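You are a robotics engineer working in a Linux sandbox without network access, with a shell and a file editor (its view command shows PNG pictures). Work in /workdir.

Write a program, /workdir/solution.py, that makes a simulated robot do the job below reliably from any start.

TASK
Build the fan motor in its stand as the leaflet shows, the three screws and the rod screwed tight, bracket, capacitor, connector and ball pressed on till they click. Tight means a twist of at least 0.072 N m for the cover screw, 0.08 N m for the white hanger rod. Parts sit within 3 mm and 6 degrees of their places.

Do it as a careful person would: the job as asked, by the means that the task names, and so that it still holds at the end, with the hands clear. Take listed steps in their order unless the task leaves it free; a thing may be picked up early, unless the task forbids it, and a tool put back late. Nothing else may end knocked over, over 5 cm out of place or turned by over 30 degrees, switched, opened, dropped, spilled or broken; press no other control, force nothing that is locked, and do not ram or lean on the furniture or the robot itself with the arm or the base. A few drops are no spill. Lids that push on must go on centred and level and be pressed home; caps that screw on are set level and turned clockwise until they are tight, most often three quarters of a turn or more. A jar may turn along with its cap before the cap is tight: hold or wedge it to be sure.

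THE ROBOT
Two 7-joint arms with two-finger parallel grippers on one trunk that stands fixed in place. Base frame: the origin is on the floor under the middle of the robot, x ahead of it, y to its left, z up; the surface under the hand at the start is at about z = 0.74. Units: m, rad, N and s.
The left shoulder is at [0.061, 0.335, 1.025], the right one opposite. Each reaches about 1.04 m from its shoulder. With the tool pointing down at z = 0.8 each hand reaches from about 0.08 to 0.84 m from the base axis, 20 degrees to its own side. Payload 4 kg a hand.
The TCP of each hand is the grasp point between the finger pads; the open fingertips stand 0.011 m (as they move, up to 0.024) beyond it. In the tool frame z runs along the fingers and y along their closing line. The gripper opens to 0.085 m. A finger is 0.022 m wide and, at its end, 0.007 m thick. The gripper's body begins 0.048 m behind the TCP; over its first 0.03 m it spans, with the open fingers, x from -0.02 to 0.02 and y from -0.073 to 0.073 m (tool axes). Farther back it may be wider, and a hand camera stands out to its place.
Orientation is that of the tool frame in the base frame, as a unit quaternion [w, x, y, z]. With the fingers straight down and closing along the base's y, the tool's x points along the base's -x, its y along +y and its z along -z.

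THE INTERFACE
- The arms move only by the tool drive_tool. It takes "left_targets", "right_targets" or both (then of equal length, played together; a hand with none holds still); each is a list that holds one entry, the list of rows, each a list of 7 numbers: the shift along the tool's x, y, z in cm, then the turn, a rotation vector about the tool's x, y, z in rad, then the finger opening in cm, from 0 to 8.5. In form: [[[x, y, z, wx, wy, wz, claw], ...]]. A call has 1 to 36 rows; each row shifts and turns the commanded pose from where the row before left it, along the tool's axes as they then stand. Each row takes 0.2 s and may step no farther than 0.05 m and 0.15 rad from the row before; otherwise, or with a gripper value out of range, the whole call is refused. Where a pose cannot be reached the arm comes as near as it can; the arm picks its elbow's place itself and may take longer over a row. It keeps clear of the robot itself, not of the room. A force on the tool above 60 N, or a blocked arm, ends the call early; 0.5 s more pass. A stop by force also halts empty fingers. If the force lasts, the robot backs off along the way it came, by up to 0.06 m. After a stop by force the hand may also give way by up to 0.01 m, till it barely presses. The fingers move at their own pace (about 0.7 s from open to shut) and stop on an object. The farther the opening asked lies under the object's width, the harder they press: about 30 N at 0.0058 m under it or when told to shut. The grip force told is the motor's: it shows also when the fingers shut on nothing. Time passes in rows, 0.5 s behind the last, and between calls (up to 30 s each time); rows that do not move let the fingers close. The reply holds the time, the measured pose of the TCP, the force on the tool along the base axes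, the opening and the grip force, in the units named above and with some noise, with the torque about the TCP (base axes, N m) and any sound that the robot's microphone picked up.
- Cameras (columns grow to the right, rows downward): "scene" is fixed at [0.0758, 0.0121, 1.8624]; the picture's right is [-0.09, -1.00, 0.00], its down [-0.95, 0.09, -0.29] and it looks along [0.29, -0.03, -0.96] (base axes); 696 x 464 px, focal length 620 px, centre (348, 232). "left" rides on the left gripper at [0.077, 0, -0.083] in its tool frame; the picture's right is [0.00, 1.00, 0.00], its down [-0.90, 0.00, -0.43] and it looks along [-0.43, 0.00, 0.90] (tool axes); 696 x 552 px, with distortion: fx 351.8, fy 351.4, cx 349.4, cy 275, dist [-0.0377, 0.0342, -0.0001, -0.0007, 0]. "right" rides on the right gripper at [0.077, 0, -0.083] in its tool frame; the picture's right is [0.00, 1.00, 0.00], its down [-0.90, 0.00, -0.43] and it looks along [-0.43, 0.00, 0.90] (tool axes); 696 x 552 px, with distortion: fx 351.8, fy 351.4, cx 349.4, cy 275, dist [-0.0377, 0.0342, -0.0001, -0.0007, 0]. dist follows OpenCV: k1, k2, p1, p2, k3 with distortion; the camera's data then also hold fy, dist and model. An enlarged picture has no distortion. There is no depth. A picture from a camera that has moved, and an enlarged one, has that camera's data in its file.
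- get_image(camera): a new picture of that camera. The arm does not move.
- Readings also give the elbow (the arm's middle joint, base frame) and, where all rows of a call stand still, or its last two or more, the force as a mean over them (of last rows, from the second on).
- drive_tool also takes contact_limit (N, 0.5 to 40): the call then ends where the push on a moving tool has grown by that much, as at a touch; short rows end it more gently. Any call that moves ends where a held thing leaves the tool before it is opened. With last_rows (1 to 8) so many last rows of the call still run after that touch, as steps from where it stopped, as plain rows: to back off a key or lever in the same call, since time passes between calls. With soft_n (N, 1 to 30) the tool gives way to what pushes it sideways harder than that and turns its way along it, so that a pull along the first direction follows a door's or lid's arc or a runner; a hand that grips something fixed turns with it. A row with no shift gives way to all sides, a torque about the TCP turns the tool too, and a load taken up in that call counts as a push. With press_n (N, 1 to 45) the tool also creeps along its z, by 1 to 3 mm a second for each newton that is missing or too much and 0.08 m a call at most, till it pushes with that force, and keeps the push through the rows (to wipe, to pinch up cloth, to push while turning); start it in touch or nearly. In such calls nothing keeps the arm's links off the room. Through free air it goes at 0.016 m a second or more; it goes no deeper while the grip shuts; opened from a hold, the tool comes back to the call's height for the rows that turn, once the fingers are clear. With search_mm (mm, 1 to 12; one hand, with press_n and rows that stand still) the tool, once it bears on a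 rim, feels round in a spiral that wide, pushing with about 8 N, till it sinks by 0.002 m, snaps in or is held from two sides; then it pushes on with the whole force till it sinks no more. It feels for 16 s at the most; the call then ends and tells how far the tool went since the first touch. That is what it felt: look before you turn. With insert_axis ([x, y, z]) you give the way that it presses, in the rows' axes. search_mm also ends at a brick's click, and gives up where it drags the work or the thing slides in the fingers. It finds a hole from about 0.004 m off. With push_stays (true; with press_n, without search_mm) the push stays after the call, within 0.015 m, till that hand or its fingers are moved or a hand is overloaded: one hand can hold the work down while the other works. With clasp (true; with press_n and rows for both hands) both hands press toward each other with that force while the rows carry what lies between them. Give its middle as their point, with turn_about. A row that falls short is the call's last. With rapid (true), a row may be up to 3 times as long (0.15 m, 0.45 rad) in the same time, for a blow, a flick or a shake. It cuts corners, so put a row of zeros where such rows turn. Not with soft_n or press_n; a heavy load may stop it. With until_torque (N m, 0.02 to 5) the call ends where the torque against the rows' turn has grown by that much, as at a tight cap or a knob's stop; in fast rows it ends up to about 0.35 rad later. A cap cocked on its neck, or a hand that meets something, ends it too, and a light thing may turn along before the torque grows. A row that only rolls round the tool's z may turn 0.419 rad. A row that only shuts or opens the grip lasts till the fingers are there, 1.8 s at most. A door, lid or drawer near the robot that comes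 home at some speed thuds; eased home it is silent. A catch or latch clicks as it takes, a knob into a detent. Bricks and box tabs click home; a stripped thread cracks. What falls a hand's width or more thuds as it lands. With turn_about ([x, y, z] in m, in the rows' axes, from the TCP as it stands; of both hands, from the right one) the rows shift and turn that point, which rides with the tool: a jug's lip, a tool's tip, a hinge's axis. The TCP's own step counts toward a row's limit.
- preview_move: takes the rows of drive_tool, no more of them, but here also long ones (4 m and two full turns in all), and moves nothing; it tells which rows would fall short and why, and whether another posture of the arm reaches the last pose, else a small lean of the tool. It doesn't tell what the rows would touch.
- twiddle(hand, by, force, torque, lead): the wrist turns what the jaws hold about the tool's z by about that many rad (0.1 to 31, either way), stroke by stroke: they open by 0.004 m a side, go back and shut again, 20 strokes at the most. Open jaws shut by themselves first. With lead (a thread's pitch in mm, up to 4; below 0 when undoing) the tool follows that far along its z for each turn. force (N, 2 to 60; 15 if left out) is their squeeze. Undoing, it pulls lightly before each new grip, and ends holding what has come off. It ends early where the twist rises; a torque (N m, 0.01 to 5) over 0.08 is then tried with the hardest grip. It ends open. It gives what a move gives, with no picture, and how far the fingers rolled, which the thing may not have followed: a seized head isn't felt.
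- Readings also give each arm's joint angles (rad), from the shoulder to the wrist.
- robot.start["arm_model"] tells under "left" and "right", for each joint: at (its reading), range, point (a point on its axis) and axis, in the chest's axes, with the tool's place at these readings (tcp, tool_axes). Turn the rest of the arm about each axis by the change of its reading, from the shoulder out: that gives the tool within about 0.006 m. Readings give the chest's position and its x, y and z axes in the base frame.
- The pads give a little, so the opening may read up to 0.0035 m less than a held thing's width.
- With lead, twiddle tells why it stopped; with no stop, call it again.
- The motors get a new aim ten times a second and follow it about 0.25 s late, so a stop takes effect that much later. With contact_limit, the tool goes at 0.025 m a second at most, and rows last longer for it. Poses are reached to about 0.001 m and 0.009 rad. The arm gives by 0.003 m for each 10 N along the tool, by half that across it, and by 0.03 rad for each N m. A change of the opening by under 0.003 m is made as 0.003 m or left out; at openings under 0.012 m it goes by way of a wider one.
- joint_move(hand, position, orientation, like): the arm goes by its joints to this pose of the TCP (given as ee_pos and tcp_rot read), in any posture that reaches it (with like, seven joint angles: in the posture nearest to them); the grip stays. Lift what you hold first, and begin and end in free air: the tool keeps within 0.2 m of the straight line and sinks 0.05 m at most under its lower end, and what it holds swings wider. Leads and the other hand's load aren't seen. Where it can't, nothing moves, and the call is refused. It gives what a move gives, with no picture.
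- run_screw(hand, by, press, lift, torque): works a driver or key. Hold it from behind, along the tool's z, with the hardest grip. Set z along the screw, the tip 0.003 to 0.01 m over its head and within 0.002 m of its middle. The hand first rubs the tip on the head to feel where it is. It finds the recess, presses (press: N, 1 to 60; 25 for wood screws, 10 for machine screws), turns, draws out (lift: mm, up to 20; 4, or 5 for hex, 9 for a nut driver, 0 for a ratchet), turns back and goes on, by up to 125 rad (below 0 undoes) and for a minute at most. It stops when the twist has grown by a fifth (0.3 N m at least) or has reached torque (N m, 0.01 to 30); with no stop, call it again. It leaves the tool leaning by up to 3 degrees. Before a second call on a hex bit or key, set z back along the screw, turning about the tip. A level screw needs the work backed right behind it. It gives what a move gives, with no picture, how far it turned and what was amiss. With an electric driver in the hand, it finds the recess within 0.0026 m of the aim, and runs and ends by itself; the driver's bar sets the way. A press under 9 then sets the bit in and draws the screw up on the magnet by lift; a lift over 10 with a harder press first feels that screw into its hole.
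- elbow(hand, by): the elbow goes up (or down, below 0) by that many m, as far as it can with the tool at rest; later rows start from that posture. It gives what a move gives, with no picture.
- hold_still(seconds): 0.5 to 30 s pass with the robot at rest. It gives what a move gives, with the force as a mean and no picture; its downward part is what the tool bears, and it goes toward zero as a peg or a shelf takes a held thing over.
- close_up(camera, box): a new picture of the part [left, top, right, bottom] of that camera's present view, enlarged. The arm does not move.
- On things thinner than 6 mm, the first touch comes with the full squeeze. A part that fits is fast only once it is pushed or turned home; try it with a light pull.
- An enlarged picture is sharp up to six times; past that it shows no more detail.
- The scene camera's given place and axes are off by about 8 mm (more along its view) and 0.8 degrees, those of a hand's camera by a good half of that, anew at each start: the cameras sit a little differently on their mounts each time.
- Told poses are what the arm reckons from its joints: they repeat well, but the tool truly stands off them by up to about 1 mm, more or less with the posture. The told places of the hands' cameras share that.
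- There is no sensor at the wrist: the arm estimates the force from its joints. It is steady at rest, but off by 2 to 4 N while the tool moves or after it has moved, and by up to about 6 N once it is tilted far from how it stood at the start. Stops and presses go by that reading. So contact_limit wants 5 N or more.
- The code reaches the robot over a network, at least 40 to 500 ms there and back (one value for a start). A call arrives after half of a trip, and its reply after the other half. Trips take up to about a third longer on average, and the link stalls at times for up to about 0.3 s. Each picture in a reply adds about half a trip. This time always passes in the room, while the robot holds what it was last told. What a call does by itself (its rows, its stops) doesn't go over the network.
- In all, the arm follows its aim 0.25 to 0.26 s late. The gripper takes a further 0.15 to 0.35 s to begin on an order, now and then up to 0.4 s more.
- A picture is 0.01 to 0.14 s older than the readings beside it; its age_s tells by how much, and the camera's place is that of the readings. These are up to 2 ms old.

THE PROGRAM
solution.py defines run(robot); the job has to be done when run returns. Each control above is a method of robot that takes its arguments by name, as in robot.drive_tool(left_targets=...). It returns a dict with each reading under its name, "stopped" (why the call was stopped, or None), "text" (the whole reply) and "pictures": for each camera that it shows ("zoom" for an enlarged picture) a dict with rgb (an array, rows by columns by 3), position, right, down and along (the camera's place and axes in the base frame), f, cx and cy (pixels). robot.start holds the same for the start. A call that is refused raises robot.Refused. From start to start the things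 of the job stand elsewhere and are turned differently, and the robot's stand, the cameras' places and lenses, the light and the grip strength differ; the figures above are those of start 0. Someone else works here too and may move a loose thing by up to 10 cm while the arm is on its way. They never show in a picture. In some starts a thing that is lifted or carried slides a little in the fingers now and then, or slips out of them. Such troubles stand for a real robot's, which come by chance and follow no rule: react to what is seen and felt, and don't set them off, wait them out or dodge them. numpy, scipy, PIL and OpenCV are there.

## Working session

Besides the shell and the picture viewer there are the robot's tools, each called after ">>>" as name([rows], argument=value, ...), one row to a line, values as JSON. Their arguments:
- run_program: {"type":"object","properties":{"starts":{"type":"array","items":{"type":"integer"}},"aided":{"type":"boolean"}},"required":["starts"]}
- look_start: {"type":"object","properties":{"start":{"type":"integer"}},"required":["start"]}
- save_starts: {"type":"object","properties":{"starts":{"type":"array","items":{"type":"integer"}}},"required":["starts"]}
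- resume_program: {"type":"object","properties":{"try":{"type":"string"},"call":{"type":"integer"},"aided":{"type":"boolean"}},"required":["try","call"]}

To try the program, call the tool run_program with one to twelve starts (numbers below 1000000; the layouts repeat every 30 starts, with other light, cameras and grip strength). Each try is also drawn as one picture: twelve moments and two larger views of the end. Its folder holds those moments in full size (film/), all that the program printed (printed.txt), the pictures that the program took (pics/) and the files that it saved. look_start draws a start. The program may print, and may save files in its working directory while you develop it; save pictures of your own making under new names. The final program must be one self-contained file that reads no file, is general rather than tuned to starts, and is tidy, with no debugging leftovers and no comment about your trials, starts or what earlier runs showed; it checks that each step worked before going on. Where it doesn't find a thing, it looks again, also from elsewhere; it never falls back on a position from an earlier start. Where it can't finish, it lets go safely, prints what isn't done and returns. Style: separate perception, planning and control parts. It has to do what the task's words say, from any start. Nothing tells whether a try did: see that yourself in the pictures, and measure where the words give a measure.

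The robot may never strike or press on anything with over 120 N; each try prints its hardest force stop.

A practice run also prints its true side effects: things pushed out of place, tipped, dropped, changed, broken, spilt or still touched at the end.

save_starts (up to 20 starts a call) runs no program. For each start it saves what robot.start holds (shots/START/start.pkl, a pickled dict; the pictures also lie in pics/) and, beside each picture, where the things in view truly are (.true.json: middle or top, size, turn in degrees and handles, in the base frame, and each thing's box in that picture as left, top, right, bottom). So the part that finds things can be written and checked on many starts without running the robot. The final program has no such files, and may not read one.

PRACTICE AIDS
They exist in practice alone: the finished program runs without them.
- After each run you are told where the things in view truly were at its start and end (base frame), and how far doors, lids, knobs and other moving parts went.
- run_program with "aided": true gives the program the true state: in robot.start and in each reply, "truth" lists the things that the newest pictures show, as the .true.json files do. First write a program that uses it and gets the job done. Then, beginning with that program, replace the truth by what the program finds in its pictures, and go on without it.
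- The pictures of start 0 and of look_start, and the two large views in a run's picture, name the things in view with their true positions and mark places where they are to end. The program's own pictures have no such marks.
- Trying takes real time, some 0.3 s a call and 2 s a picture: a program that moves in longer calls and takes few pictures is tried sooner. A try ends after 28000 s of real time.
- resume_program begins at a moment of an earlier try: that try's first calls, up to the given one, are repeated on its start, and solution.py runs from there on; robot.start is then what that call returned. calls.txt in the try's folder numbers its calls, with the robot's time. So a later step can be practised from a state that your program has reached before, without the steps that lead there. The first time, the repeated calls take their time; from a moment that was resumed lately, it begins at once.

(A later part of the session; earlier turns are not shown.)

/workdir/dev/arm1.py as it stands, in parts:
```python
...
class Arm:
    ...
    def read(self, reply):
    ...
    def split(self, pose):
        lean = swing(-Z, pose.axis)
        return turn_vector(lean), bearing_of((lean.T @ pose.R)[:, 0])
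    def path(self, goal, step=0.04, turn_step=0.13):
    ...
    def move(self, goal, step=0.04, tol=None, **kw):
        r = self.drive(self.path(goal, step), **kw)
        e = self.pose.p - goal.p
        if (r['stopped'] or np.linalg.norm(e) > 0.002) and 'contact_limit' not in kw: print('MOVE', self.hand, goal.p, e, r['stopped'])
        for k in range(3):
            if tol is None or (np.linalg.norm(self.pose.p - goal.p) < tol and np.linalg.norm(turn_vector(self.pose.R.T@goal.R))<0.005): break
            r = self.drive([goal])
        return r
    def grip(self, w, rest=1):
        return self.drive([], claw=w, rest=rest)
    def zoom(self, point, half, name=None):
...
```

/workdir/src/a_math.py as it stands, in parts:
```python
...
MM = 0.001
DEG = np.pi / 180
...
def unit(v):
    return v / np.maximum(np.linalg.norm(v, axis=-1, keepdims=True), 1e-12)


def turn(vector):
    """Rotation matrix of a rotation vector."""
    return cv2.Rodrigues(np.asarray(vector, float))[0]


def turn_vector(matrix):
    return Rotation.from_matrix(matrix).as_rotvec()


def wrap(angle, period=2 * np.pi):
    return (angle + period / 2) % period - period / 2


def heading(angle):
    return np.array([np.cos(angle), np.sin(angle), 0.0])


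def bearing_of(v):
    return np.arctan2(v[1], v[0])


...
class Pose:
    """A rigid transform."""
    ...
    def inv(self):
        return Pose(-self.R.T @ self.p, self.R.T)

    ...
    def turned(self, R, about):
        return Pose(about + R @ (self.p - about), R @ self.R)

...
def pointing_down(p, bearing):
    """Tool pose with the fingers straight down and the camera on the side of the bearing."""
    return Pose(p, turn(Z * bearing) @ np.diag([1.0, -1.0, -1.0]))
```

View /workdir/pics/scenes2.png

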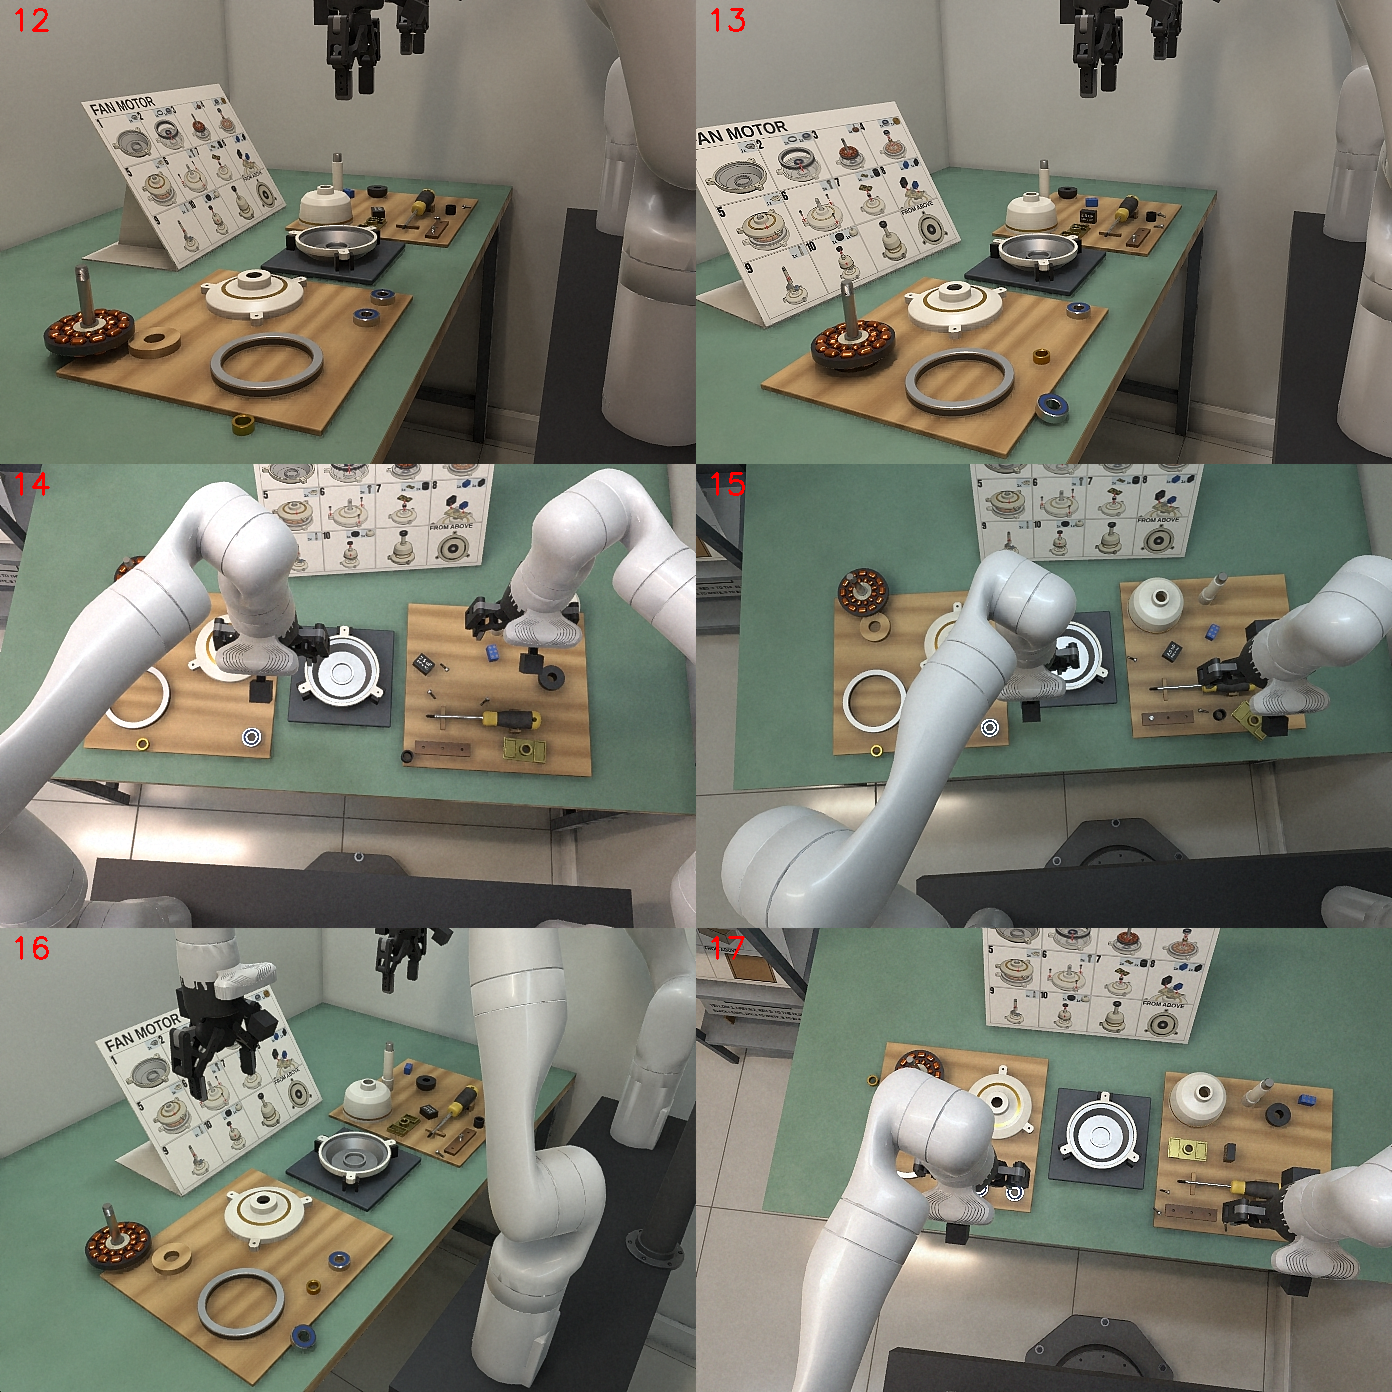

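```bash
cd /workdir; cat > dev/ana0.py <<'E'
exec(open('/workdir/src/a_math.py').read())
import pickle,glob
np.set_printoptions(precision=4,suppress=True,linewidth=160)
class V:
    def __init__(s,f):
        z=pickle.load(open(f,'rb')); s.z=z; s.name=f.split('/')[-1][:-4]
        R=np.array([z['right'],z['down'],z['along']]).T
        U,_,W=np.linalg.svd(R); s.told=Pose(z['position'],U@W); s.cam=s.told
        s.f=z['f']; s.c=np.array([z['cx'],z['cy']])-0.5
        s.rgb=z['rgb']
        s.im=cv2.GaussianBlur(np.log(z['rgb'].astype(np.float32)+30),(0,0),0.9)
        s.gx=cv2.Sobel(s.im,cv2.CV_32F,1,0)/8; s.gy=cv2.Sobel(s.im,cv2.CV_32F,0,1)/8
        s.tool=Pose(*z['tool'])
    def proj(s,P,cam=None):
        q=(cam or s.cam).inv()@P
        return q[...,:2]/q[...,2:]*s.f+s.c
    def back(s,uv,z):
        d=s.cam.R@np.array([(uv[0]-s.c[0])/s.f,(uv[1]-s.c[1])/s.f,1]); return s.cam.p+d*(z-s.cam.p[2])/d[2]
def samp(im,uv):
    return cv2.remap(im,uv[...,0].astype(np.float32),uv[...,1].astype(np.float32),cv2.INTER_LINEAR,borderMode=cv2.BORDER_REPLICATE)
def measure(v,uv,n,reach):
    s=np.arange(-int(reach)-2,int(reach)+3)
    pts=uv[:,None]+n[:,None]*s[None,:,None]
    g=np.linalg.norm(samp(v.gx,pts)*n[:,None,:1]+samp(v.gy,pts)*n[:,None,1:],axis=2)
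    pk=(g[:,1:-1]>=g[:,:-2])&(g[:,1:-1]>g[:,2:])
    sc=pk*g[:,1:-1]*np.exp(-(s[1:-1]/reach)**2)
    k=sc.argmax(1)+1; i=np.arange(len(uv))
    a,b,c=g[i,k-1],g[i,k],g[i,k+1]
    off=s[k]+0.5*(a-c)/np.minimum(a-2*b+c,-1e-6)
    h,w=v.im.shape[:2]
    ok=(sc.max(1)>0.02)&(uv[:,0]>3)&(uv[:,0]<w-3)&(uv[:,1]>3)&(uv[:,1]<h-3)
    return off,ok
def circ(r,z,n=72,c=(0,0)):
    a=np.arange(n)*2*np.pi/n
    return np.c_[c[0]+r*np.cos(a),c[1]+r*np.sin(a),np.full(n,z)],np.c_[-np.sin(a),np.cos(a),0*a]
def solve(model,x,views,reaches,sig=None):
    # model(x,v) -> (cam, P, T)
    x=np.array(x,float); x0=x.copy()
    for reach in reaches:
        J=[];r=[];per=[]
        for v in views:
            cam,P,T=model(x,v); uv=v.proj(P,cam); t=unit(v.proj(P+T*1e-4,cam)-uv); n=np.c_[-t[:,1],t[:,0]]
            sc=v.f/np.linalg.norm(P.mean(0)-cam.p)*MM
            off,ok=measure(v,uv,n,max(2,reach*sc))
            Jv=[]
            for k in range(len(x)):
                d=x.copy(); d[k]+=1e-5; c2,P2,_=model(d,v); Jv.append(((v.proj(P2,c2)-uv)*n).sum(1)/1e-5)
            J.append(np.array(Jv).T[ok]/sc); r.append(off[ok]/sc); per.append((v.name,ok.mean(),np.median(abs(off[ok]/sc))))
        J=np.vstack(J); r=np.concatenate(r); dx=np.zeros(len(x))
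        for it in range(6):
            e=r-J@dx; w=1/(1+(e/max(0.08,reach/4))**2)
            A=J.T@(J*w[:,None]); b=J.T@(w*r); 
            lam=np.full(len(x),1e2) if sig is None else 1/np.array(sig)**2
            dx=np.linalg.solve(A+np.diag(lam),b+(0 if sig is None else lam*(x0-x)))
        x+=dx
    return x,per
def draw(v,P,cam=None,im=None,col=(0,0,255)):
    im=np.ascontiguousarray(v.rgb[:,:,::-1]) if im is None else im
    for u in v.proj(P,cam): cv2.circle(im,(int(u[0]*16),int(u[1]*16)),12,col,-1,cv2.LINE_AA,4)
    return im
E
cat > dev/cal0.py <<'E'
exec(open('/workdir/dev/ana0.py').read())
views=[V(f) for f in sorted(glob.glob('/workdir/runs/007_start0/standL*.pkl'))]
def geo(x):
    P,T=zip(circ(x[0],0),circ(x[1],0),*[circ(x[2],0,12,x[3]*heading(a*2*np.pi/3)) for a in range(3)])
    return np.vstack(P),np.vstack(T)
# per-view free fit first
res={}
for v in views:
    def m(x,v):
        P,T=geo([.0665,.0622,.0022,.076]); o=Pose(x[:3],turn(Z*x[3])); return v.told,o@P,T@o.R.T
    best=None
    P,T=geo([.0665,.0622,.0022,.076])
    g=np.hypot(v.gx,v.gy).sum(2); g=cv2.GaussianBlur(np.minimum(g,0.3),(0,0),1.5)
    for z in np.arange(.771,.792,.002):
        dx,dy=np.meshgrid(np.arange(-10,10.1,.5),np.arange(-10,10.1,.5)); c=np.c_[.477+dx.ravel()*MM,.007+dy.ravel()*MM,0*dx.ravel()+z]
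        s=samp(g,v.proj(c[:,None]+P[None])).mean(1); k=s.argmax()
        if best is None or s[k]>best[0]: best=(s[k],c[k])
    x,per=solve(m,[*best[1],0],[v],[1.5,1,.7,.5]); res[v.name]=x; print(v.name,x,per[0][1:])
from scipy.optimize import least_squares
def f(x):
    out=[]
    for v in views:
        cam=v.told@Pose(x[:3],turn(x[3:6])); out.append(cam@(v.told.inv()@res[v.name][:3])-x[6:9])
    return np.concatenate(out+[x[:6]*1e-3])
x=least_squares(f,np.r_[np.zeros(6),.477,.007,.781]).x; print(x, abs(f(x)).max())
def m(x,v):
    P,T=geo(x[10:14]); o=Pose(x[6:9],turn(Z*x[9])); return v.told@Pose(x[:3],turn(x[3:6])),o@P,T@o.R.T
x,per=solve(m,[*x,0,.0665,.0622,.0022,.076],views,[1.5,1,1,.7,.5,.5,.4])
print(np.round(x*1000,3).tolist()); [print(p) for p in per]
pickle.dump(x,open('/workdir/dev/calL.pkl','wb'))
for v in views:
    cam,P,T=m(x,v)
    def m2(y,v):
        c,P,T=m(x,v); return c,P+y,T
    print(v.name,solve(m2,np.zeros(3),[v],[.5,.4])[0]*1000, (v.tool.inv()@v.told).p*1000,turn_vector((v.tool.inv()@v.told).R))
E
python3 dev/cal0.py
```

```text
standL_-135 [0.4658 0.0075 0.7749 0.0412] (np.float64(0.6444444444444445), np.float64(0.06494076146415642))
standL_-45 [0.4666 0.0001 0.7904 0.0092] (np.float64(0.95), np.float64(0.29334418341261626))
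standL_135 [0.4684 0.0118 0.7906 0.01  ] (np.float64(0.95), np.float64(0.2545200465759333))
standL_45 [0.4737 0.0054 0.7903 0.0088] (np.float64(0.95), np.float64(0.28132335521594093))
standL_low-150 [ 0.4652  0.0104  0.7803 -0.0088] (np.float64(0.5944444444444444), np.float64(0.3008054831789469))
standL_low90 [0.475  0.0127 0.7853 0.0132] (np.float64(0.95), np.float64(0.2369915495151532))
standL_top [0.4678 0.0101 0.7909 0.0096] (np.float64(0.6611111111111111), np.float64(0.32730785177666843))
standLh_-135 [0.4665 0.0077 0.7803 0.004 ] (np.float64(0.5777777777777777), np.float64(0.34390462794885124))
standLh_-45 [ 0.4663 -0.0005  0.7928  0.0087] (np.float64(0.95), np.float64(0.317218510497575))
standLh_135 [0.4686 0.012  0.7926 0.0099] (np.float64(0.95), np.float64(0.299495496621176))
standLh_45 [0.4735 0.0049 0.7926 0.0086] (np.float64(0.95), np.float64(0.32166132233386485))
standLh_top [0.4677 0.0095 0.7923 0.0086] (np.float64(0.8166666666666667), np.float64(0.2986839072200602))
[ 0.0003  0.0001  0.0072 -0.0057 -0.0133  0.0331  0.4691  0.0066  0.7822] 0.013434350351877566
[-0.571, 1.492, 5.111, -1.947, -6.033, 9.943, 467.088, 5.947, 780.954, -2.458, 68.364, 63.459, 2.071, 78.375]
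('standL_-135', np.float64(0.9222222222222223), np.float64(0.09492659327072997))
('standL_-45', np.float64(0.95), np.float64(0.29423764565252025))
('standL_135', np.float64(0.95), np.float64(0.1998962446728681))
('standL_45', np.float64(0.95), np.float64(0.2555701017053241))
('standL_low-150', np.float64(0.95), np.float64(0.2468221339879324))
('standL_low90', np.float64(0.95), np.float64(0.07208054286613175))
('standL_top', np.float64(0.6722222222222223), np.float64(0.139320392453561))
('standLh_-135', np.float64(0.9222222222222223), np.float64(0.19882475370278194))
('standLh_-45', np.float64(0.95), np.float64(0.03434288068410218))
('standLh_135', np.float64(0.95), np.float64(0.13419884262466705))
('standLh_45', np.float64(0.95), np.float64(0.03631315851923893))
('standLh_top', np.float64(0.8166666666666667), np.float64(0.185309020790519))
standL_-135 [-0.1284 -0.006   0.0006] [ 76.9836  -0.5821 -82.5539] [-0.3471 -0.349   1.5434]
standL_-45 [0.2489 0.2966 0.2053] [ 77.747   -0.1245 -82.5839] [-0.3469 -0.3483  1.5424]
standL_135 [ 0.1444 -0.1476  0.4403] [ 76.3168   0.2015 -82.5252] [-0.3486 -0.3496  1.5425]
standL_45 [0.2549 0.4008 0.2268] [ 77.0769   0.586  -82.2254] [-0.3486 -0.3486  1.5441]
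standL_low-150 [-0.0632  0.4447  0.003 ] [ 76.8385  -0.5195 -82.1849] [-0.3481 -0.3505  1.5426]
standL_low90 [0.2191 0.1314 0.2534] [ 76.3379   0.6278 -82.1218] [-0.3476 -0.3501  1.5417]
standL_top [0.104  0.3429 0.5783] [ 76.7197   0.0644 -82.1876] [-0.3498 -0.3498  1.5436]
standLh_-135 [-0.2079 -0.0081 -0.309 ] [ 76.5548  -0.6457 -82.3473] [-0.3485 -0.3486  1.5431]
standLh_-45 [ 0.01   -0.0249 -0.0765] [ 77.5515  -0.0547 -82.5743] [-0.3499 -0.3491  1.5451]
standLh_135 [ 0.2182 -0.1552 -0.2781] [ 76.2648   0.297  -82.5887] [-0.3479 -0.3503  1.5428]
standLh_45 [-0.084   0.0663 -0.1958] [ 76.8725   0.4683 -82.5551] [-0.3494 -0.3499  1.5441]
standLh_top [ 0.     -0.2571  0.2075] [ 75.3196  -0.1411 -83.0754] [-0.3514 -0.3509  1.5432]
```

```bash
cd /workdir; cat > dev/cal0.py <<'E'
exec(open('/workdir/dev/ana0.py').read())
import sys
views=[V(f) for f in sorted(glob.glob('/workdir/runs/007_start0/standL*.pkl'))]
if sys.argv[1]=='tcp':
    for v in views:
        v.told=Pose(v.tool.p+v.told.R@np.array([0,-0.9026*0.077-0.4305*-0.083,-0.4305*0.077+0.9026*-0.083]),v.told.R)
def geo(x):
    P,T=zip(circ(x[0],0),circ(x[1],0),*[circ(x[2],0,12,x[3]*heading(a*2*np.pi/3)) for a in range(3)])
    return np.vstack(P),np.vstack(T)
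G=[.068,.063,.0022,.078]
res={}
for v in views:
    def m(x,v):
        P,T=geo(G); o=Pose(x[:3],turn(Z*x[3])); return v.told,o@P,T@o.R.T
    best=None
    P,T=geo(G)
    g=np.hypot(v.gx,v.gy).sum(2); g=cv2.GaussianBlur(np.minimum(g,0.3),(0,0),1.5)
    for z in np.arange(.771,.795,.001):
        dx,dy=np.meshgrid(np.arange(-10,10.1,.5),np.arange(-10,10.1,.5)); c=np.c_[.467+dx.ravel()*MM,.007+dy.ravel()*MM,0*dx.ravel()+z]
        s=samp(g,v.proj(c[:,None]+P[None])).mean(1); k=s.argmax()
        if best is None or s[k]>best[0]: best=(s[k],c[k])
    x,per=solve(m,[*best[1],0],[v],[1.5,1,.7,.5]); res[v.name]=x; print(v.name,x,np.array(per[0][1:]))
from scipy.optimize import least_squares
def f(x):
    out=[]
    for v in views:
        cam=v.told@Pose(x[:3],turn(x[3:6])); out.append(cam@(v.told.inv()@res[v.name][:3])-x[6:9])
    return np.concatenate(out+[x[:6]*1e-3])
x=least_squares(f,np.r_[np.zeros(6),.477,.007,.781]).x; print(x, abs(f(x)).max())
def m(x,v):
    P,T=geo(x[10:14]); o=Pose(x[6:9],turn(Z*x[9])); return v.told@Pose(x[:3],turn(x[3:6])),o@P,T@o.R.T
x,per=solve(m,[*x,0,*G],views,[1.5,1,1,.7,.5,.5,.4])
print(np.round(x*1000,3).tolist())
pickle.dump(x,open('/workdir/dev/calL.pkl','wb'))
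for v,p in zip(views,per):
    cam,P,T=m(x,v)
    def m2(y,v):
        c,P,T=m(x,v); return c,P+y,T
    y,pp=solve(m2,np.zeros(3),[v],[.5,.4,.4,.3,.3])
    print(v.name,np.array(p[1:]),y*1000, np.array(pp[0][1:]))
E
python3 dev/cal0.py cam; python3 dev/cal0.py tcp
```

```text
standL_-135 [0.4624 0.007  0.786  0.009 ] [0.9222 0.0563]
standL_-45 [0.4662 0.0016 0.7862 0.009 ] [0.95   0.0648]
standL_135 [0.4684 0.0103 0.7864 0.01  ] [0.95   0.0494]
standL_45 [0.472  0.0051 0.7862 0.0093] [0.95   0.0571]
standL_low-150 [0.4609 0.0088 0.7826 0.0114] [0.95   0.1463]
standL_low90 [0.4727 0.0101 0.7829 0.0131] [0.95   0.1209]
standL_top [0.4676 0.0102 0.7868 0.0091] [0.6667 0.0546]
standLh_-135 [0.4621 0.0071 0.7864 0.0092] [0.9222 0.0512]
standLh_-45 [0.4659 0.001  0.7865 0.009 ] [0.95  0.059]
standLh_135 [0.4686 0.0105 0.7863 0.0097] [0.95   0.0506]
standLh_45 [0.4719 0.0047 0.7864 0.009 ] [0.95   0.0541]
standLh_top [0.4676 0.0098 0.7871 0.0097] [0.8167 0.0604]
[-0.0005  0.0009  0.0068 -0.0027 -0.0062  0.0099  0.4672  0.006   0.7808] 0.0006824799724214105
[-0.568, 1.514, 5.035, -1.933, -6.047, 9.96, 467.084, 5.948, 780.965, -2.489, 68.381, 63.474, 2.071, 78.392]
standL_-135 [0.9222 0.0869] [-0.1274 -0.0053  0.0147] [0.9222 0.0341]
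standL_-45 [0.95   0.3013] [0.2489 0.2989 0.2215] [0.95   0.0277]
standL_135 [0.95  0.207] [ 0.1485 -0.15    0.4576] [0.95   0.0259]
standL_45 [0.95   0.2512] [0.2556 0.3973 0.2439] [0.95   0.0269]
standL_low-150 [0.95   0.2418] [-0.0748  0.451   0.0185] [0.95   0.0666]
standL_low90 [0.95   0.0762] [0.2299 0.1408 0.272 ] [0.95   0.0482]
standL_top [0.6722 0.1483] [0.1068 0.3587 0.5943] [0.6667 0.0213]
standLh_-135 [0.9222 0.198 ] [-0.2055 -0.0079 -0.3171] [0.9222 0.0245]
standLh_-45 [0.95   0.0365] [ 0.0101 -0.0245 -0.0862] [0.95   0.0221]
standLh_135 [0.95   0.1355] [ 0.2217 -0.1566 -0.2844] [0.95   0.0246]
standLh_45 [0.95   0.0358] [-0.0847  0.0646 -0.2044] [0.95   0.0226]
standLh_top [0.8167 0.167 ] [ 0.0021 -0.2399  0.1997] [0.8167 0.0226]
standL_-135 [0.4624 0.0077 0.7866 0.009 ] [0.9222 0.0566]
standL_-45 [0.4659 0.0024 0.7868 0.009 ] [0.95   0.0648]
standL_135 [0.4682 0.0109 0.7869 0.01  ] [0.95   0.0493]
standL_45 [0.4718 0.0056 0.787  0.0093] [0.95  0.057]
standL_low-150 [0.4604 0.0095 0.7831 0.0114] [0.95   0.1483]
standL_low90 [0.4729 0.0112 0.7832 0.0131] [0.95   0.1209]
standL_top [0.4675 0.0106 0.7875 0.0091] [0.6667 0.0548]
standLh_-135 [0.4617 0.0077 0.7871 0.0092] [0.9222 0.052 ]
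standLh_-45 [0.4657 0.0015 0.7869 0.009 ] [0.95   0.0591]
standLh_135 [0.4684 0.0112 0.7867 0.0097] [0.95   0.0506]
standLh_45 [0.472  0.005  0.7868 0.009 ] [0.95   0.0541]
standLh_top [0.4675 0.0117 0.7868 0.0095] [0.8167 0.0597]
[-0.0005 -0.0001  0.0074 -0.0056 -0.0064  0.0085  0.467   0.0066  0.7805] 0.00043627914247112987
[-0.219, 0.095, 8.682, -3.712, -7.472, 9.267, 467.098, 6.605, 780.259, -1.827, 67.72, 62.848, 2.057, 77.613]
standL_-135 [0.9222 0.1399] [-0.0982  0.0633 -0.4898] [0.9222 0.0254]
standL_-45 [0.95   0.2032] [ 0.0575  0.4332 -0.267 ] [0.95   0.0246]
standL_135 [0.95   0.0348] [ 0.0134 -0.0619 -0.0808] [0.95   0.0224]
standL_45 [0.95  0.173] [0.2105 0.223  0.0652] [0.95   0.0237]
standL_low-150 [0.95   0.2901] [ 0.2127  0.412  -0.0161] [0.95   0.0364]
standL_low90 [0.95   0.0536] [0.0883 0.0969 0.0932] [0.95  0.042]
standL_top [0.6611 0.4128] [ 0.2199 -0.6545  0.1344] [0.6667 0.0183]
standLh_-135 [0.9222 0.29  ] [-0.4674 -0.1768  0.3185] [0.9222 0.0246]
standLh_-45 [0.95   0.0412] [ 0.0345 -0.0594  0.2368] [0.95   0.0208]
standLh_135 [0.95   0.1883] [-0.0608 -0.2083  0.0953] [0.95   0.0221]
standLh_45 [0.95  0.063] [ 0.029  -0.0794  0.1718] [0.95   0.0232]
standLh_top [0.8167 0.0968] [-0.0381  0.113  -0.2929] [0.8167 0.0244]
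```

```bash
cd /workdir; cat > dev/cal1.py <<'E'
exec(open('/workdir/dev/ana0.py').read())
import os
fs=sorted(glob.glob('/workdir/runs/007_start0/*.pkl'),key=os.path.getmtime)
for f in fs:
    z=pickle.load(open(f,'rb'))
    if z['hand']!='left': continue
    R=np.array([z['right'],z['down'],z['along']]).T
    m=np.array([0,-0.9026*0.077-0.4305*-0.083,-0.4305*0.077+0.9026*-0.083])
    d=z['position']-z['tool'][0]-R@m
    print('%-18s'%f.split('/')[-1][:-4],z['tool'][0],z['joints'],np.round(d*1000,2))
E
python3 dev/cal1.py
```

```text
standL_-135        [0.4767 0.0065 0.9056] [ 0.457  0.667 -0.347  1.417  0.239  1.098  2.185] [-0.   -0.75 -0.55]
standL_-45         [0.4765 0.0066 0.9056] [ 0.689  0.634  0.052  1.431 -0.037  1.075  0.824] [ 0.3  -0.87 -0.54]
standL_45          [0.4765 0.0069 0.9053] [ 0.915  0.66   0.447  1.438 -0.305  1.114 -0.534] [ 0.18 -0.49 -0.82]
standL_135         [0.4764 0.0069 0.9058] [ 1.138  0.75   0.866  1.454 -0.586  1.206 -1.887] [ 0.22 -0.67 -0.47]
standL_top         [ 0.4862 -0.0699  0.9049] [ 1.136  0.866  0.829  1.196 -0.616  1.328 -2.04 ] [ 0.03 -0.35 -0.73]
standL_low90       [0.5306 0.0753 0.8972] [ 0.401  0.874  0.421  1.23  -0.805  1.543 -0.749] [-0.25 -1.14 -0.37]
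standL_low-150     [0.3909 0.0192 0.8983] [1.424 0.394 0.459 2.201 1.023 0.34  1.312] [ 0.5  -0.75 -0.54]
standLh_-135       [0.4763 0.0066 1.0056] [ 0.492  0.574 -0.297  1.229  0.161  1.363  2.246] [ 0.47 -0.63 -0.7 ]
standLh_-45        [0.4772 0.007  1.0053] [ 0.695  0.548  0.066  1.243 -0.031  1.347  0.817] [ 0.22 -0.48 -0.39]
standLh_45         [0.4775 0.0077 1.005 ] [ 0.894  0.565  0.428  1.253 -0.229  1.368 -0.6  ] [-0.14 -0.36 -0.39]
standLh_135        [0.4767 0.0068 1.0047] [ 1.08   0.632  0.798  1.257 -0.442  1.431 -2.011] [ 0.2  -0.73 -0.4 ]
standLh_top        [ 0.486  -0.0691  1.0052] [ 1.068  0.766  0.757  0.986 -0.497  1.552 -2.145] [ 0.05 -1.91  0.28]
upper_-135         [0.5161 0.2182 0.8949] [ 0.122  0.543 -0.175  1.656  0.112  0.951  2.264] [ 0.33 -0.97 -0.1 ]
upper_-45          [0.5178 0.2183 0.8954] [ 0.407  0.541  0.26   1.656 -0.166  0.969  0.949] [ 0.28 -0.44 -0.74]
upper_45           [0.517  0.2178 0.8948] [ 0.663  0.595  0.66   1.67  -0.415  1.023 -0.401] [-0.09 -1.06 -0.16]
upper_135          [0.5172 0.2181 0.8946] [ 0.873  0.728  1.056  1.677 -0.679  1.154 -1.731] [ 0.02 -1.06 -0.32]
upper_top          [0.5559 0.1508 0.8954] [ 0.894  0.829  1.035  1.471 -0.733  1.257 -1.881] [ 0.05 -0.59 -0.32]
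upper_low90        [0.5443 0.3239 0.8951] [-0.028  0.869  0.586  1.382 -0.895  1.637 -0.518] [ 0.02 -0.59 -0.55]
upper_low-90       [0.4893 0.1119 0.8949] [0.998 0.817 0.314 1.401 0.396 1.319 0.916] [ 0.02 -0.37 -0.62]
upear_-90          [0.4763 0.2857 0.8489] [ 0.188  0.515  0.12   1.89  -0.086  0.744  1.67 ] [ 0.07 -0.49 -0.76]
upear_90           [0.4763 0.2852 0.8488] [ 0.754  0.688  0.991  1.916 -0.719  0.941 -0.862] [-0.11 -0.81 -0.45]
upear_top          [0.4679 0.2083 0.8478] [ 0.927  0.705  0.986  1.885 -0.719  0.962 -1.054] [ 0.03 -0.74 -0.66]
upear_low90        [0.4878 0.3806 0.8733] [-0.093  0.848  0.705  1.606 -0.92   1.588 -0.339] [ 0.08 -0.57 -0.31]
upear_low-60       [0.5153 0.1964 0.8731] [0.75  0.997 0.485 1.129 0.077 1.59  0.784] [ 0.15  0.26 -0.75]
ring_-135          [0.4026 0.3839 0.8708] [ 0.03   0.351  0.237  2.094 -0.12   0.712  2.501] [-0.16 -0.91 -1.01]
ring_-45           [0.4031 0.3828 0.8695] [ 0.325  0.391  0.625  2.107 -0.335  0.742  1.162] [ 0.36 -0.68 -0.83]
ring_45            [0.4028 0.3821 0.8692] [ 0.618  0.513  1.07   2.124 -0.616  0.848 -0.098] [-0.09 -0.82 -0.65]
ring_135           [0.4034 0.3834 0.8705] [ 0.764  0.775  1.464  2.115 -0.883  1.126 -1.351] [ 0.22 -0.96 -0.38]
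ring_top           [0.4646 0.3367 0.8697] [ 0.819  0.869  1.417  1.941 -0.93   1.22  -1.546] [ 0.23 -0.81 -0.55]
ring_low90         [0.3899 0.4684 0.8819] [-0.201  0.756  0.944  1.871 -0.883  1.529 -0.157] [-0.1  -0.88 -0.73]
bearing_-135       [0.3382 0.2325 0.8253] [ 0.674  0.393  0.433  2.313 -0.339  0.497  2.74 ] [-0.03 -0.65 -0.6 ]
bearing_-45        [0.3384 0.2329 0.8252] [ 1.     0.482  0.89   2.332 -0.693  0.602  1.562] [-0.27 -0.61 -0.42]
bearing_45         [0.3383 0.2325 0.8252] [ 1.227  0.707  1.312  2.328 -0.955  0.871  0.316] [-0.1  -0.54 -0.76]
bearing_135        [0.3383 0.2329 0.8249] [ 1.288  0.972  1.599  2.334 -1.094  1.185 -1.045] [-0.03 -0.72 -0.49]
bearing_top        [0.37   0.1629 0.8253] [ 1.381  1.038  1.553  2.159 -1.127  1.276 -1.297] [ 0.12 -0.71 -0.29]
bearing_low90      [0.364  0.3031 0.8614] [ 0.351  0.819  1.107  2.042 -0.908  1.532  0.058] [-0.22 -0.85 -0.64]
spacer_-135        [0.3378 0.2978 0.8251] [ 0.6    0.394  0.621  2.363 -0.476  0.501  2.896] [-0.1  -0.76 -0.66]
spacer_-45         [0.3377 0.2977 0.8254] [ 0.85   0.496  0.995  2.37  -0.749  0.63   1.651] [-0.02 -0.48 -0.6 ]
spacer_45          [0.3378 0.2977 0.8252] [ 1.052  0.744  1.408  2.379 -1.     0.913  0.401] [-0.07 -0.48 -0.34]
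spacer_135         [0.3374 0.2974 0.8252] [ 1.08   1.011  1.67   2.382 -1.105  1.237 -0.972] [-0.02 -0.68 -0.41]
spacer_top         [0.3844 0.2376 0.8247] [ 1.183  1.084  1.621  2.206 -1.145  1.325 -1.239] [ 0.18 -0.58 -0.34]
spacer_low90       [0.3476 0.3721 0.8618] [ 0.14   0.819  1.152  2.086 -0.897  1.531  0.103] [-0.23 -0.8  -0.3 ]
stator_-135        [0.6334 0.4044 0.9254] [ 0.045  0.747  0.358  1.176 -0.253  1.265  2.539] [ 0.1  -0.52 -0.99]
stator_-45         [0.6338 0.4058 0.9253] [ 0.22   0.808  0.744  1.19  -0.531  1.33   1.143] [ 0.29 -0.6  -0.52]
stator_45          [0.6345 0.405  0.9247] [ 0.339  0.909  1.068  1.194 -0.771  1.442 -0.283] [ 0.05 -0.46 -0.49]
stator_135         [0.6343 0.4046 0.9252] [ 0.405  1.033  1.353  1.194 -0.99   1.585 -1.74 ] [ 0.36 -0.61 -0.61]
stator_top         [0.6949 0.3574 0.9249] [ 0.344  1.101  1.288  0.881 -1.035  1.672 -1.984] [ 0.27 -0.82 -0.56]
stator_low90       [0.6195 0.5247 0.9059] [-0.438  1.141  0.689  0.801 -1.18   1.922 -0.812] [-0.16 -0.56 -0.05]
stator_low-90      [0.6494 0.2859 0.9052] [0.581 1.114 0.55  0.82  0.236 1.593 1.176] [ 0.02 -0.55 -0.71]
shaft_-90          [0.6336 0.405  0.9042] [ 0.005  0.756  0.269  1.215 -0.192  1.194  1.71 ] [ 0.23 -0.32 -0.29]
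shaft_90           [0.6341 0.405  0.9051] [ 0.316  0.899  0.981  1.23  -0.731  1.367 -1.077] [-0.15 -0.67 -0.53]
shaft_top          [0.6434 0.3286 0.9042] [ 0.447  0.92   0.998  1.201 -0.744  1.389 -1.211] [-0.09 -0.79  0.57]
shaft_low90        [0.6242 0.4818 0.8988] [-0.412  1.117  0.583  0.916 -1.159  1.862 -0.782] [ 0.22 -0.81 -0.73]
shaft_low-90       [0.6426 0.3291 0.8986] [0.581 1.108 0.569 0.942 0.311 1.504 1.161] [ 0.32 -1.04 -0.28]
fingL_85           [0.4198 0.2992 0.8501] [ 0.48   0.449  0.529  2.084 -0.342  0.696  0.276] [-0.17 -0.56 -0.46]
fingL_70           [0.4198 0.2992 0.8491] [ 0.478  0.45   0.527  2.086 -0.346  0.693  0.278] [-0.06 -0.36 -0.66]
fingL_55           [0.4197 0.2996 0.8491] [ 0.478  0.45   0.527  2.086 -0.346  0.693  0.278] [ 0.04 -0.76 -0.75]
fingL_40           [0.4197 0.2996 0.8491] [ 0.478  0.45   0.527  2.086 -0.346  0.693  0.278] [ 0.04 -0.76 -0.75]
fingL_30           [0.4197 0.2996 0.8491] [ 0.478  0.45   0.527  2.086 -0.346  0.693  0.278] [ 0.04 -0.76 -0.75]
fingL_20           [0.4197 0.2996 0.8491] [ 0.478  0.45   0.527  2.086 -0.346  0.693  0.278] [ 0.04 -0.76 -0.75]
fingL_14           [0.4197 0.2996 0.8491] [ 0.478  0.45   0.527  2.086 -0.346  0.693  0.278] [ 0.03 -0.76 -0.75]
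fingL_6            [0.4197 0.2996 0.8491] [ 0.478  0.45   0.527  2.086 -0.346  0.693  0.278] [ 0.04 -0.76 -0.75]
fingL_0            [0.4197 0.2996 0.8491] [ 0.478  0.45   0.527  2.086 -0.346  0.693  0.278] [ 0.04 -0.76 -0.76]
```

```bash
cd /workdir; cat >> dev/arm1.py <<'E'
    def settle(self,t=0.6):
        return self.read(self.robot.hold_still(seconds=t))
    def elbow_up(self):
        return self.read(self.robot.elbow(hand=self.hand,by=0.3))
    def jump(self,goal):
        az=bearing_of(goal.p-self.shoulder); b=self.split(goal)[1]
        like=[-self.side*az,0.5,0,1.6,0,1.1,-self.side*wrap(b-az)]
        x,y,z,w=Rotation.from_matrix(goal.R).as_quat()
        r=self.read(self.robot.joint_move(hand=self.hand,position=[float(a) for a in goal.p],orientation=[float(a) for a in (w,x,y,z)],like=[float(a) for a in like]))
        print('jump',np.round(like,2),self.joints,self.pose.p-goal.p,r['stopped'],r['clock'])
        return r
E
cat src/a_math.py dev/arm1.py > solution.py; cat >> solution.py <<'E'
np.set_printoptions(precision=4,suppress=True,linewidth=160)
def orbit(A,name,pt,half,h,bears=(-135,-45,45,135),low=None,nadir=True):
    pt=np.array(pt); az=bearing_of(pt-A.shoulder)
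    A.move(pointing_down([*A.pose.p[:2],max(0.95,A.pose.p[2])],A.split(A.pose)[1]))
    A.move(pointing_down([*pt[:2],0.95],az+bears[0]*DEG)); A.elbow_up()
    for b in bears:
        A.move(pointing_down(pt+Z*h,az+b*DEG)); A.settle(); A.zoom(pt,half,f'{name}_{b}')
    if nadir:
        b=az+bears[-1]*DEG
        A.move(pointing_down(pt+Z*h-0.077*heading(b),b)); A.settle(); A.zoom(pt,half,f'{name}_top')
    if low is not None:
        for b,t,d in low:
            g=pointing_down(pt+Z*d,az+b*DEG)
            A.move(g); A.elbow_up()
            A.move(g.turned(turn(np.cross(Z,heading(az+b*DEG))*t*DEG),pt)); A.settle(); A.zoom(pt,half,f'{name}_low{b}')
            A.move(g)
def run(robot):
    L=Arm(robot,'left'); R=Arm(robot,'right')
    L.jump(pointing_down([0.42,0.4,1.05],0.0))
    R.jump(pointing_down([0.42,-0.3,1.05],0.0))
    pt=np.array([0.467,0.0075,0.781]); az=bearing_of(pt-R.shoulder)
    k=0
    for b,h,dx,dy in [(-135,.13,0,0),(-90,.13,0,0),(-45,.13,0,0),(0,.13,0,0),(45,.13,0,0),(90,.13,0,0),(135,.13,0,0),(0,.13,0,0),(0,.08,0,0),(0,.18,0,0),(0,.25,0,0),(0,.15,-.07,0),(0,.15,0,-.07),(0,.15,0,.05),(0,.15,.03,0),(0,.13,0,0)]:
        g=pointing_down(pt+[dx,dy,h],az+b*DEG)
        R.move(g); r=R.elbow_up(); a=R.pose.p-g.p; t0=r['clock']
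        R.move(g); b_=R.pose.p-g.p
        R.settle(); c=R.pose.p-g.p
        R.settle(1.0); d=R.pose.p-g.p
        print(b,h,a*1e3,b_*1e3,c*1e3,d*1e3,turn_vector(R.pose.R@g.R.T),R.joints,R.force,R.moment,t0)
        R.zoom(pt,0.09,f'cal_{k:02d}'); k+=1
    for b,t in [(0,30),(90,30),(-90,30),(150,30),(0,-25)]:
        g=pointing_down(pt+Z*0.15,az+b*DEG); R.move(g); R.elbow_up()
        R.move(g.turned(turn(np.cross(Z,heading(az+b*DEG))*t*DEG),pt)); R.settle(1.0); R.zoom(pt,0.09,f'cal_{k:02d}'); k+=1
        print(b,t,R.joints,R.force,R.moment)
        R.move(g)
    rb=(135,45,-45,-135)
    orbit(R,'bracket',[0.463,-0.168,0.755],0.045,0.11,rb,low=[(150,35,0.15)])
    orbit(R,'cap',[0.463,-0.248,0.761],0.025,0.11,rb,low=[(-110,35,0.15),(110,35,0.15)])
    orbit(R,'conn',[0.514,-0.264,0.757],0.025,0.14,rb)
    orbit(R,'strip',[0.338,-0.183,0.757],0.055,0.08,rb)
    orbit(R,'screwup',[0.338,-0.183,0.76],0.02,0.06,rb,low=[(-90,40,0.12)])
    orbit(R,'screwly',[0.324,-0.245,0.752],0.02,0.06,rb,low=[(90,40,0.12)])
    orbit(R,'collar',[0.339,-0.338,0.757],0.02,0.07,rb,low=[(90,35,0.13)])
    orbit(R,'driver',[0.396,-0.252,0.76],0.12,0.15,rb)
    orbit(R,'ball',[0.596,-0.419,0.759],0.03,0.08,rb,low=[(170,50,0.15)])
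    orbit(R,'bell',[0.563,-0.178,0.783],0.075,0.15,rb,low=[(90,45,0.2)])
    orbit(R,'rod',[0.578,-0.283,0.807],0.07,0.13,rb,low=[(-90,45,0.2)])
    R.move(pointing_down([0.42,-0.39,0.95],0.0))
    R.move(pointing_down([0.45,-0.39,0.85],0.0))
    for g in (85,70,55,40,30,20,14,6,0):
        R.grip(g*MM,rest=3); R.zoom(R.pose@np.array([0,0,0.01]),0.025+g*0.0004,f'fingR_{g}')
E
```

```text
(no output)
```

>>> run_program(starts=[0])

```text
start 0: the program ran to its end; ended at 746 s after 404 calls; force stops 0; side effects: none; picture: runs/008_start0/film.png
truly, at the start (base frame, m): ball bearing middle [0.338, 0.163, 0.753], turned -90.0 degrees; rotor ring middle [0.403, 0.383, 0.755], turned -90.0 degrees; wound stator middle [0.634, 0.405, 0.792], turned 64.0 degrees; brass spacer middle [0.338, 0.298, 0.753], turned -90.0 degrees; ball bearing middle [0.338, 0.233, 0.753], turned -90.0 degrees; upper motor cover middle [0.517, 0.218, 0.766], turned -90.0 degrees; black collar middle [0.339, -0.338, 0.757], turned 119.0 degrees; white bell cover middle [0.563, -0.178, 0.783], turned -90.0 degrees; cover screw middle [0.401, -0.124, 0.752], turned 44.0 degrees; cover screw middle [0.338, -0.183, 0.758], turned -90.0 degrees; cover screw middle [0.324, -0.245, 0.752], turned 39.0 degrees; clip bracket middle [0.463, -0.168, 0.755], turned -90.0 degrees; black box capacitor middle [0.463, -0.248, 0.761], turned -90.0 degrees; blue connector middle [0.514, -0.264, 0.757], turned -25.0 degrees; white hanger rod middle [0.578, -0.283, 0.807], turned -90.0 degrees; black hanger ball middle [0.596, -0.419, 0.759], turned -119.0 degrees
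truly, at the end (base frame, m): ball bearing middle [0.338, 0.163, 0.753], turned -90.0 degrees; rotor ring middle [0.403, 0.383, 0.755], turned -90.0 degrees; wound stator middle [0.634, 0.405, 0.792], turned 64.0 degrees; brass spacer middle [0.338, 0.298, 0.753], turned -90.0 degrees; ball bearing middle [0.338, 0.233, 0.753], turned -90.0 degrees; upper motor cover middle [0.517, 0.218, 0.766], turned -90.0 degrees; black collar middle [0.339, -0.338, 0.757], turned 119.0 degrees; white bell cover middle [0.563, -0.178, 0.783], turned -90.0 degrees; cover screw middle [0.401, -0.124, 0.752], turned 44.0 degrees; cover screw middle [0.338, -0.183, 0.758], turned -90.0 degrees; cover screw middle [0.324, -0.245, 0.752], turned 39.0 degrees; clip bracket middle [0.463, -0.168, 0.755], turned -90.0 degrees; black box capacitor middle [0.463, -0.248, 0.761], turned -90.0 degrees; blue connector middle [0.514, -0.264, 0.757], turned -25.0 degrees; white hanger rod middle [0.578, -0.283, 0.807], turned -90.0 degrees; black hanger ball middle [0.596, -0.419, 0.759], turned -119.0 degrees
 0.1] [-0.1  0.2  0.1] [-0.0033  0.0031  0.0016] [ 0.888  0.646  0.34   1.417 -0.225  1.121  0.188] [ 0.3 -0.4 -0.2] [ 0.23  0.09 -0.09] 88.0
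0 0.08 [-0.4 -0.2  0. ] [ 1.1 -0.4  0.2] [ 1.  -0.5  0.1] [ 1.  -0.5  0.1] [ 0.0033 -0.0031 -0.0066] [ 0.876  0.702  0.318  1.491 -0.244  0.984  0.201] [ 0.4 -0.7 -0.6] [ 0.24  0.06 -0.05] 95.8
0 0.18 [ 0.1  0.9 -0.5] [-0.4 -0.3 -0.3] [-0.4 -0.2  0.3] [-0.3 -0.2  0.3] [-0.0033  0.0031  0.0016] [ 0.878  0.593  0.328  1.333 -0.19   1.248  0.161] [-0.1  0.8 -0.6] [-0.03 -0.05 -0.12] 103.9
0 0.25 [-0.8 -0.3 -0.3] [0.5 0.3 0.6] [0.5 0.2 0.4] [0.5 0.3 0.4] [0.0056 0.0021 0.0016] [ 0.881  0.552  0.358  1.18  -0.192  1.442  0.154] [-0.6 -0.2 -0.3] [ 0.11 -0.06 -0.08] 111.9
0 0.15 [ 0.2 -0.8  0.4] [ 0.2  0.5 -0.4] [ 0.2  0.4 -0.4] [ 0.1  0.4 -0.4] [-0.0033  0.0031 -0.0003] [ 0.993  0.513  0.321  1.581 -0.176  1.08   0.072] [-0.6  0.3 -1.4] [ 0.16 -0.13 -0.03] 120.1
0 0.15 [-0.4  0.3  0.4] [-0.5  0.3 -0.7] [-0.4  0.4 -0.6] [-0.4  0.4 -0.6] [ 0.0026 -0.0012 -0.0003] [ 0.806  0.532  0.356  1.555 -0.204  1.089  0.297] [ 0.9  0.4 -0.4] [0.11 0.08 0.03] 128.9
0 0.15 [ 0.8 -1.1  0.3] [ 0.1 -0.2  0. ] [ 0.1 -0.2  0.4] [ 0.1 -0.2  0.4] [-0.0038 -0.0014  0.0034] [ 0.929  0.696  0.319  1.246 -0.211  1.234  0.096] [-0.6  0.1 -1.3] [ 0.15 -0.06 -0.1 ] 137.8
0 0.15 [-0.8  0.6 -0.7] [ 0.1  0.6 -0.8] [ 0.   0.6 -0.8] [ 0.   0.6 -0.8] [ 0.0026 -0.0012 -0.0003] [ 0.841  0.674  0.34   1.295 -0.227  1.206  0.211] [0.3 0.7 0.1] [ 0.    0.   -0.12] 146.5
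0 0.13 [ 0.6 -0.4  0.2] [-0.5  0.   0.2] [-0.4  0.  -0.1] [-0.4  0.  -0.1] [0.0031 0.0033 0.0016] [ 0.881  0.642  0.332  1.422 -0.223  1.114  0.188] [ 0.8  1.5 -0.5] [-0.05  0.1  -0.04] 154.4
MOVE right [0.5243 0.0559 0.9109] [-0.0109 -0.0108  0.0062] None
0 30 [ 0.674  1.21  -0.162  0.276  0.147  2.049 -0.026] [-0.5 -1.  -0.7] [ 0.08  0.1  -0.28]
90 30 [ 1.079  0.78  -0.044  1.272  0.52   1.351  0.977] [ 0.5  0.3 -1.2] [-0.21 -0.07 -0.2 ]
-90 30 [ 0.367  0.785  0.164  1.265 -0.588  1.393 -0.918] [-1.1  1.  -1.7] [ 0.2  -0.07 -0.2 ]
150 30 [1.103 0.354 0.106 2.087 0.822 0.475 1.611] [0.2 2.3 2. ] [-0.1  -0.09 -0.12]
0 -25 [ 0.885  0.291  0.25   2.11  -0.279  0.325  0.283] [-1.   1.9  1. ] [-0.14 -0.35 -0.22]
MOVE right [ 0.4873 -0.3817  0.8554] [ 0.0152 -0.0049  0.0072] None
MOVE right [ 0.5208 -0.043   0.9244] [ 0.0021 -0.0001  0.0013] None
MOVE right [ 0.5922 -0.4237  0.9484] [-0.001   0.0216  0.009 ] stopped in row 7 (right hand): the arm was blocked; the commanded pose is now the measured one
```

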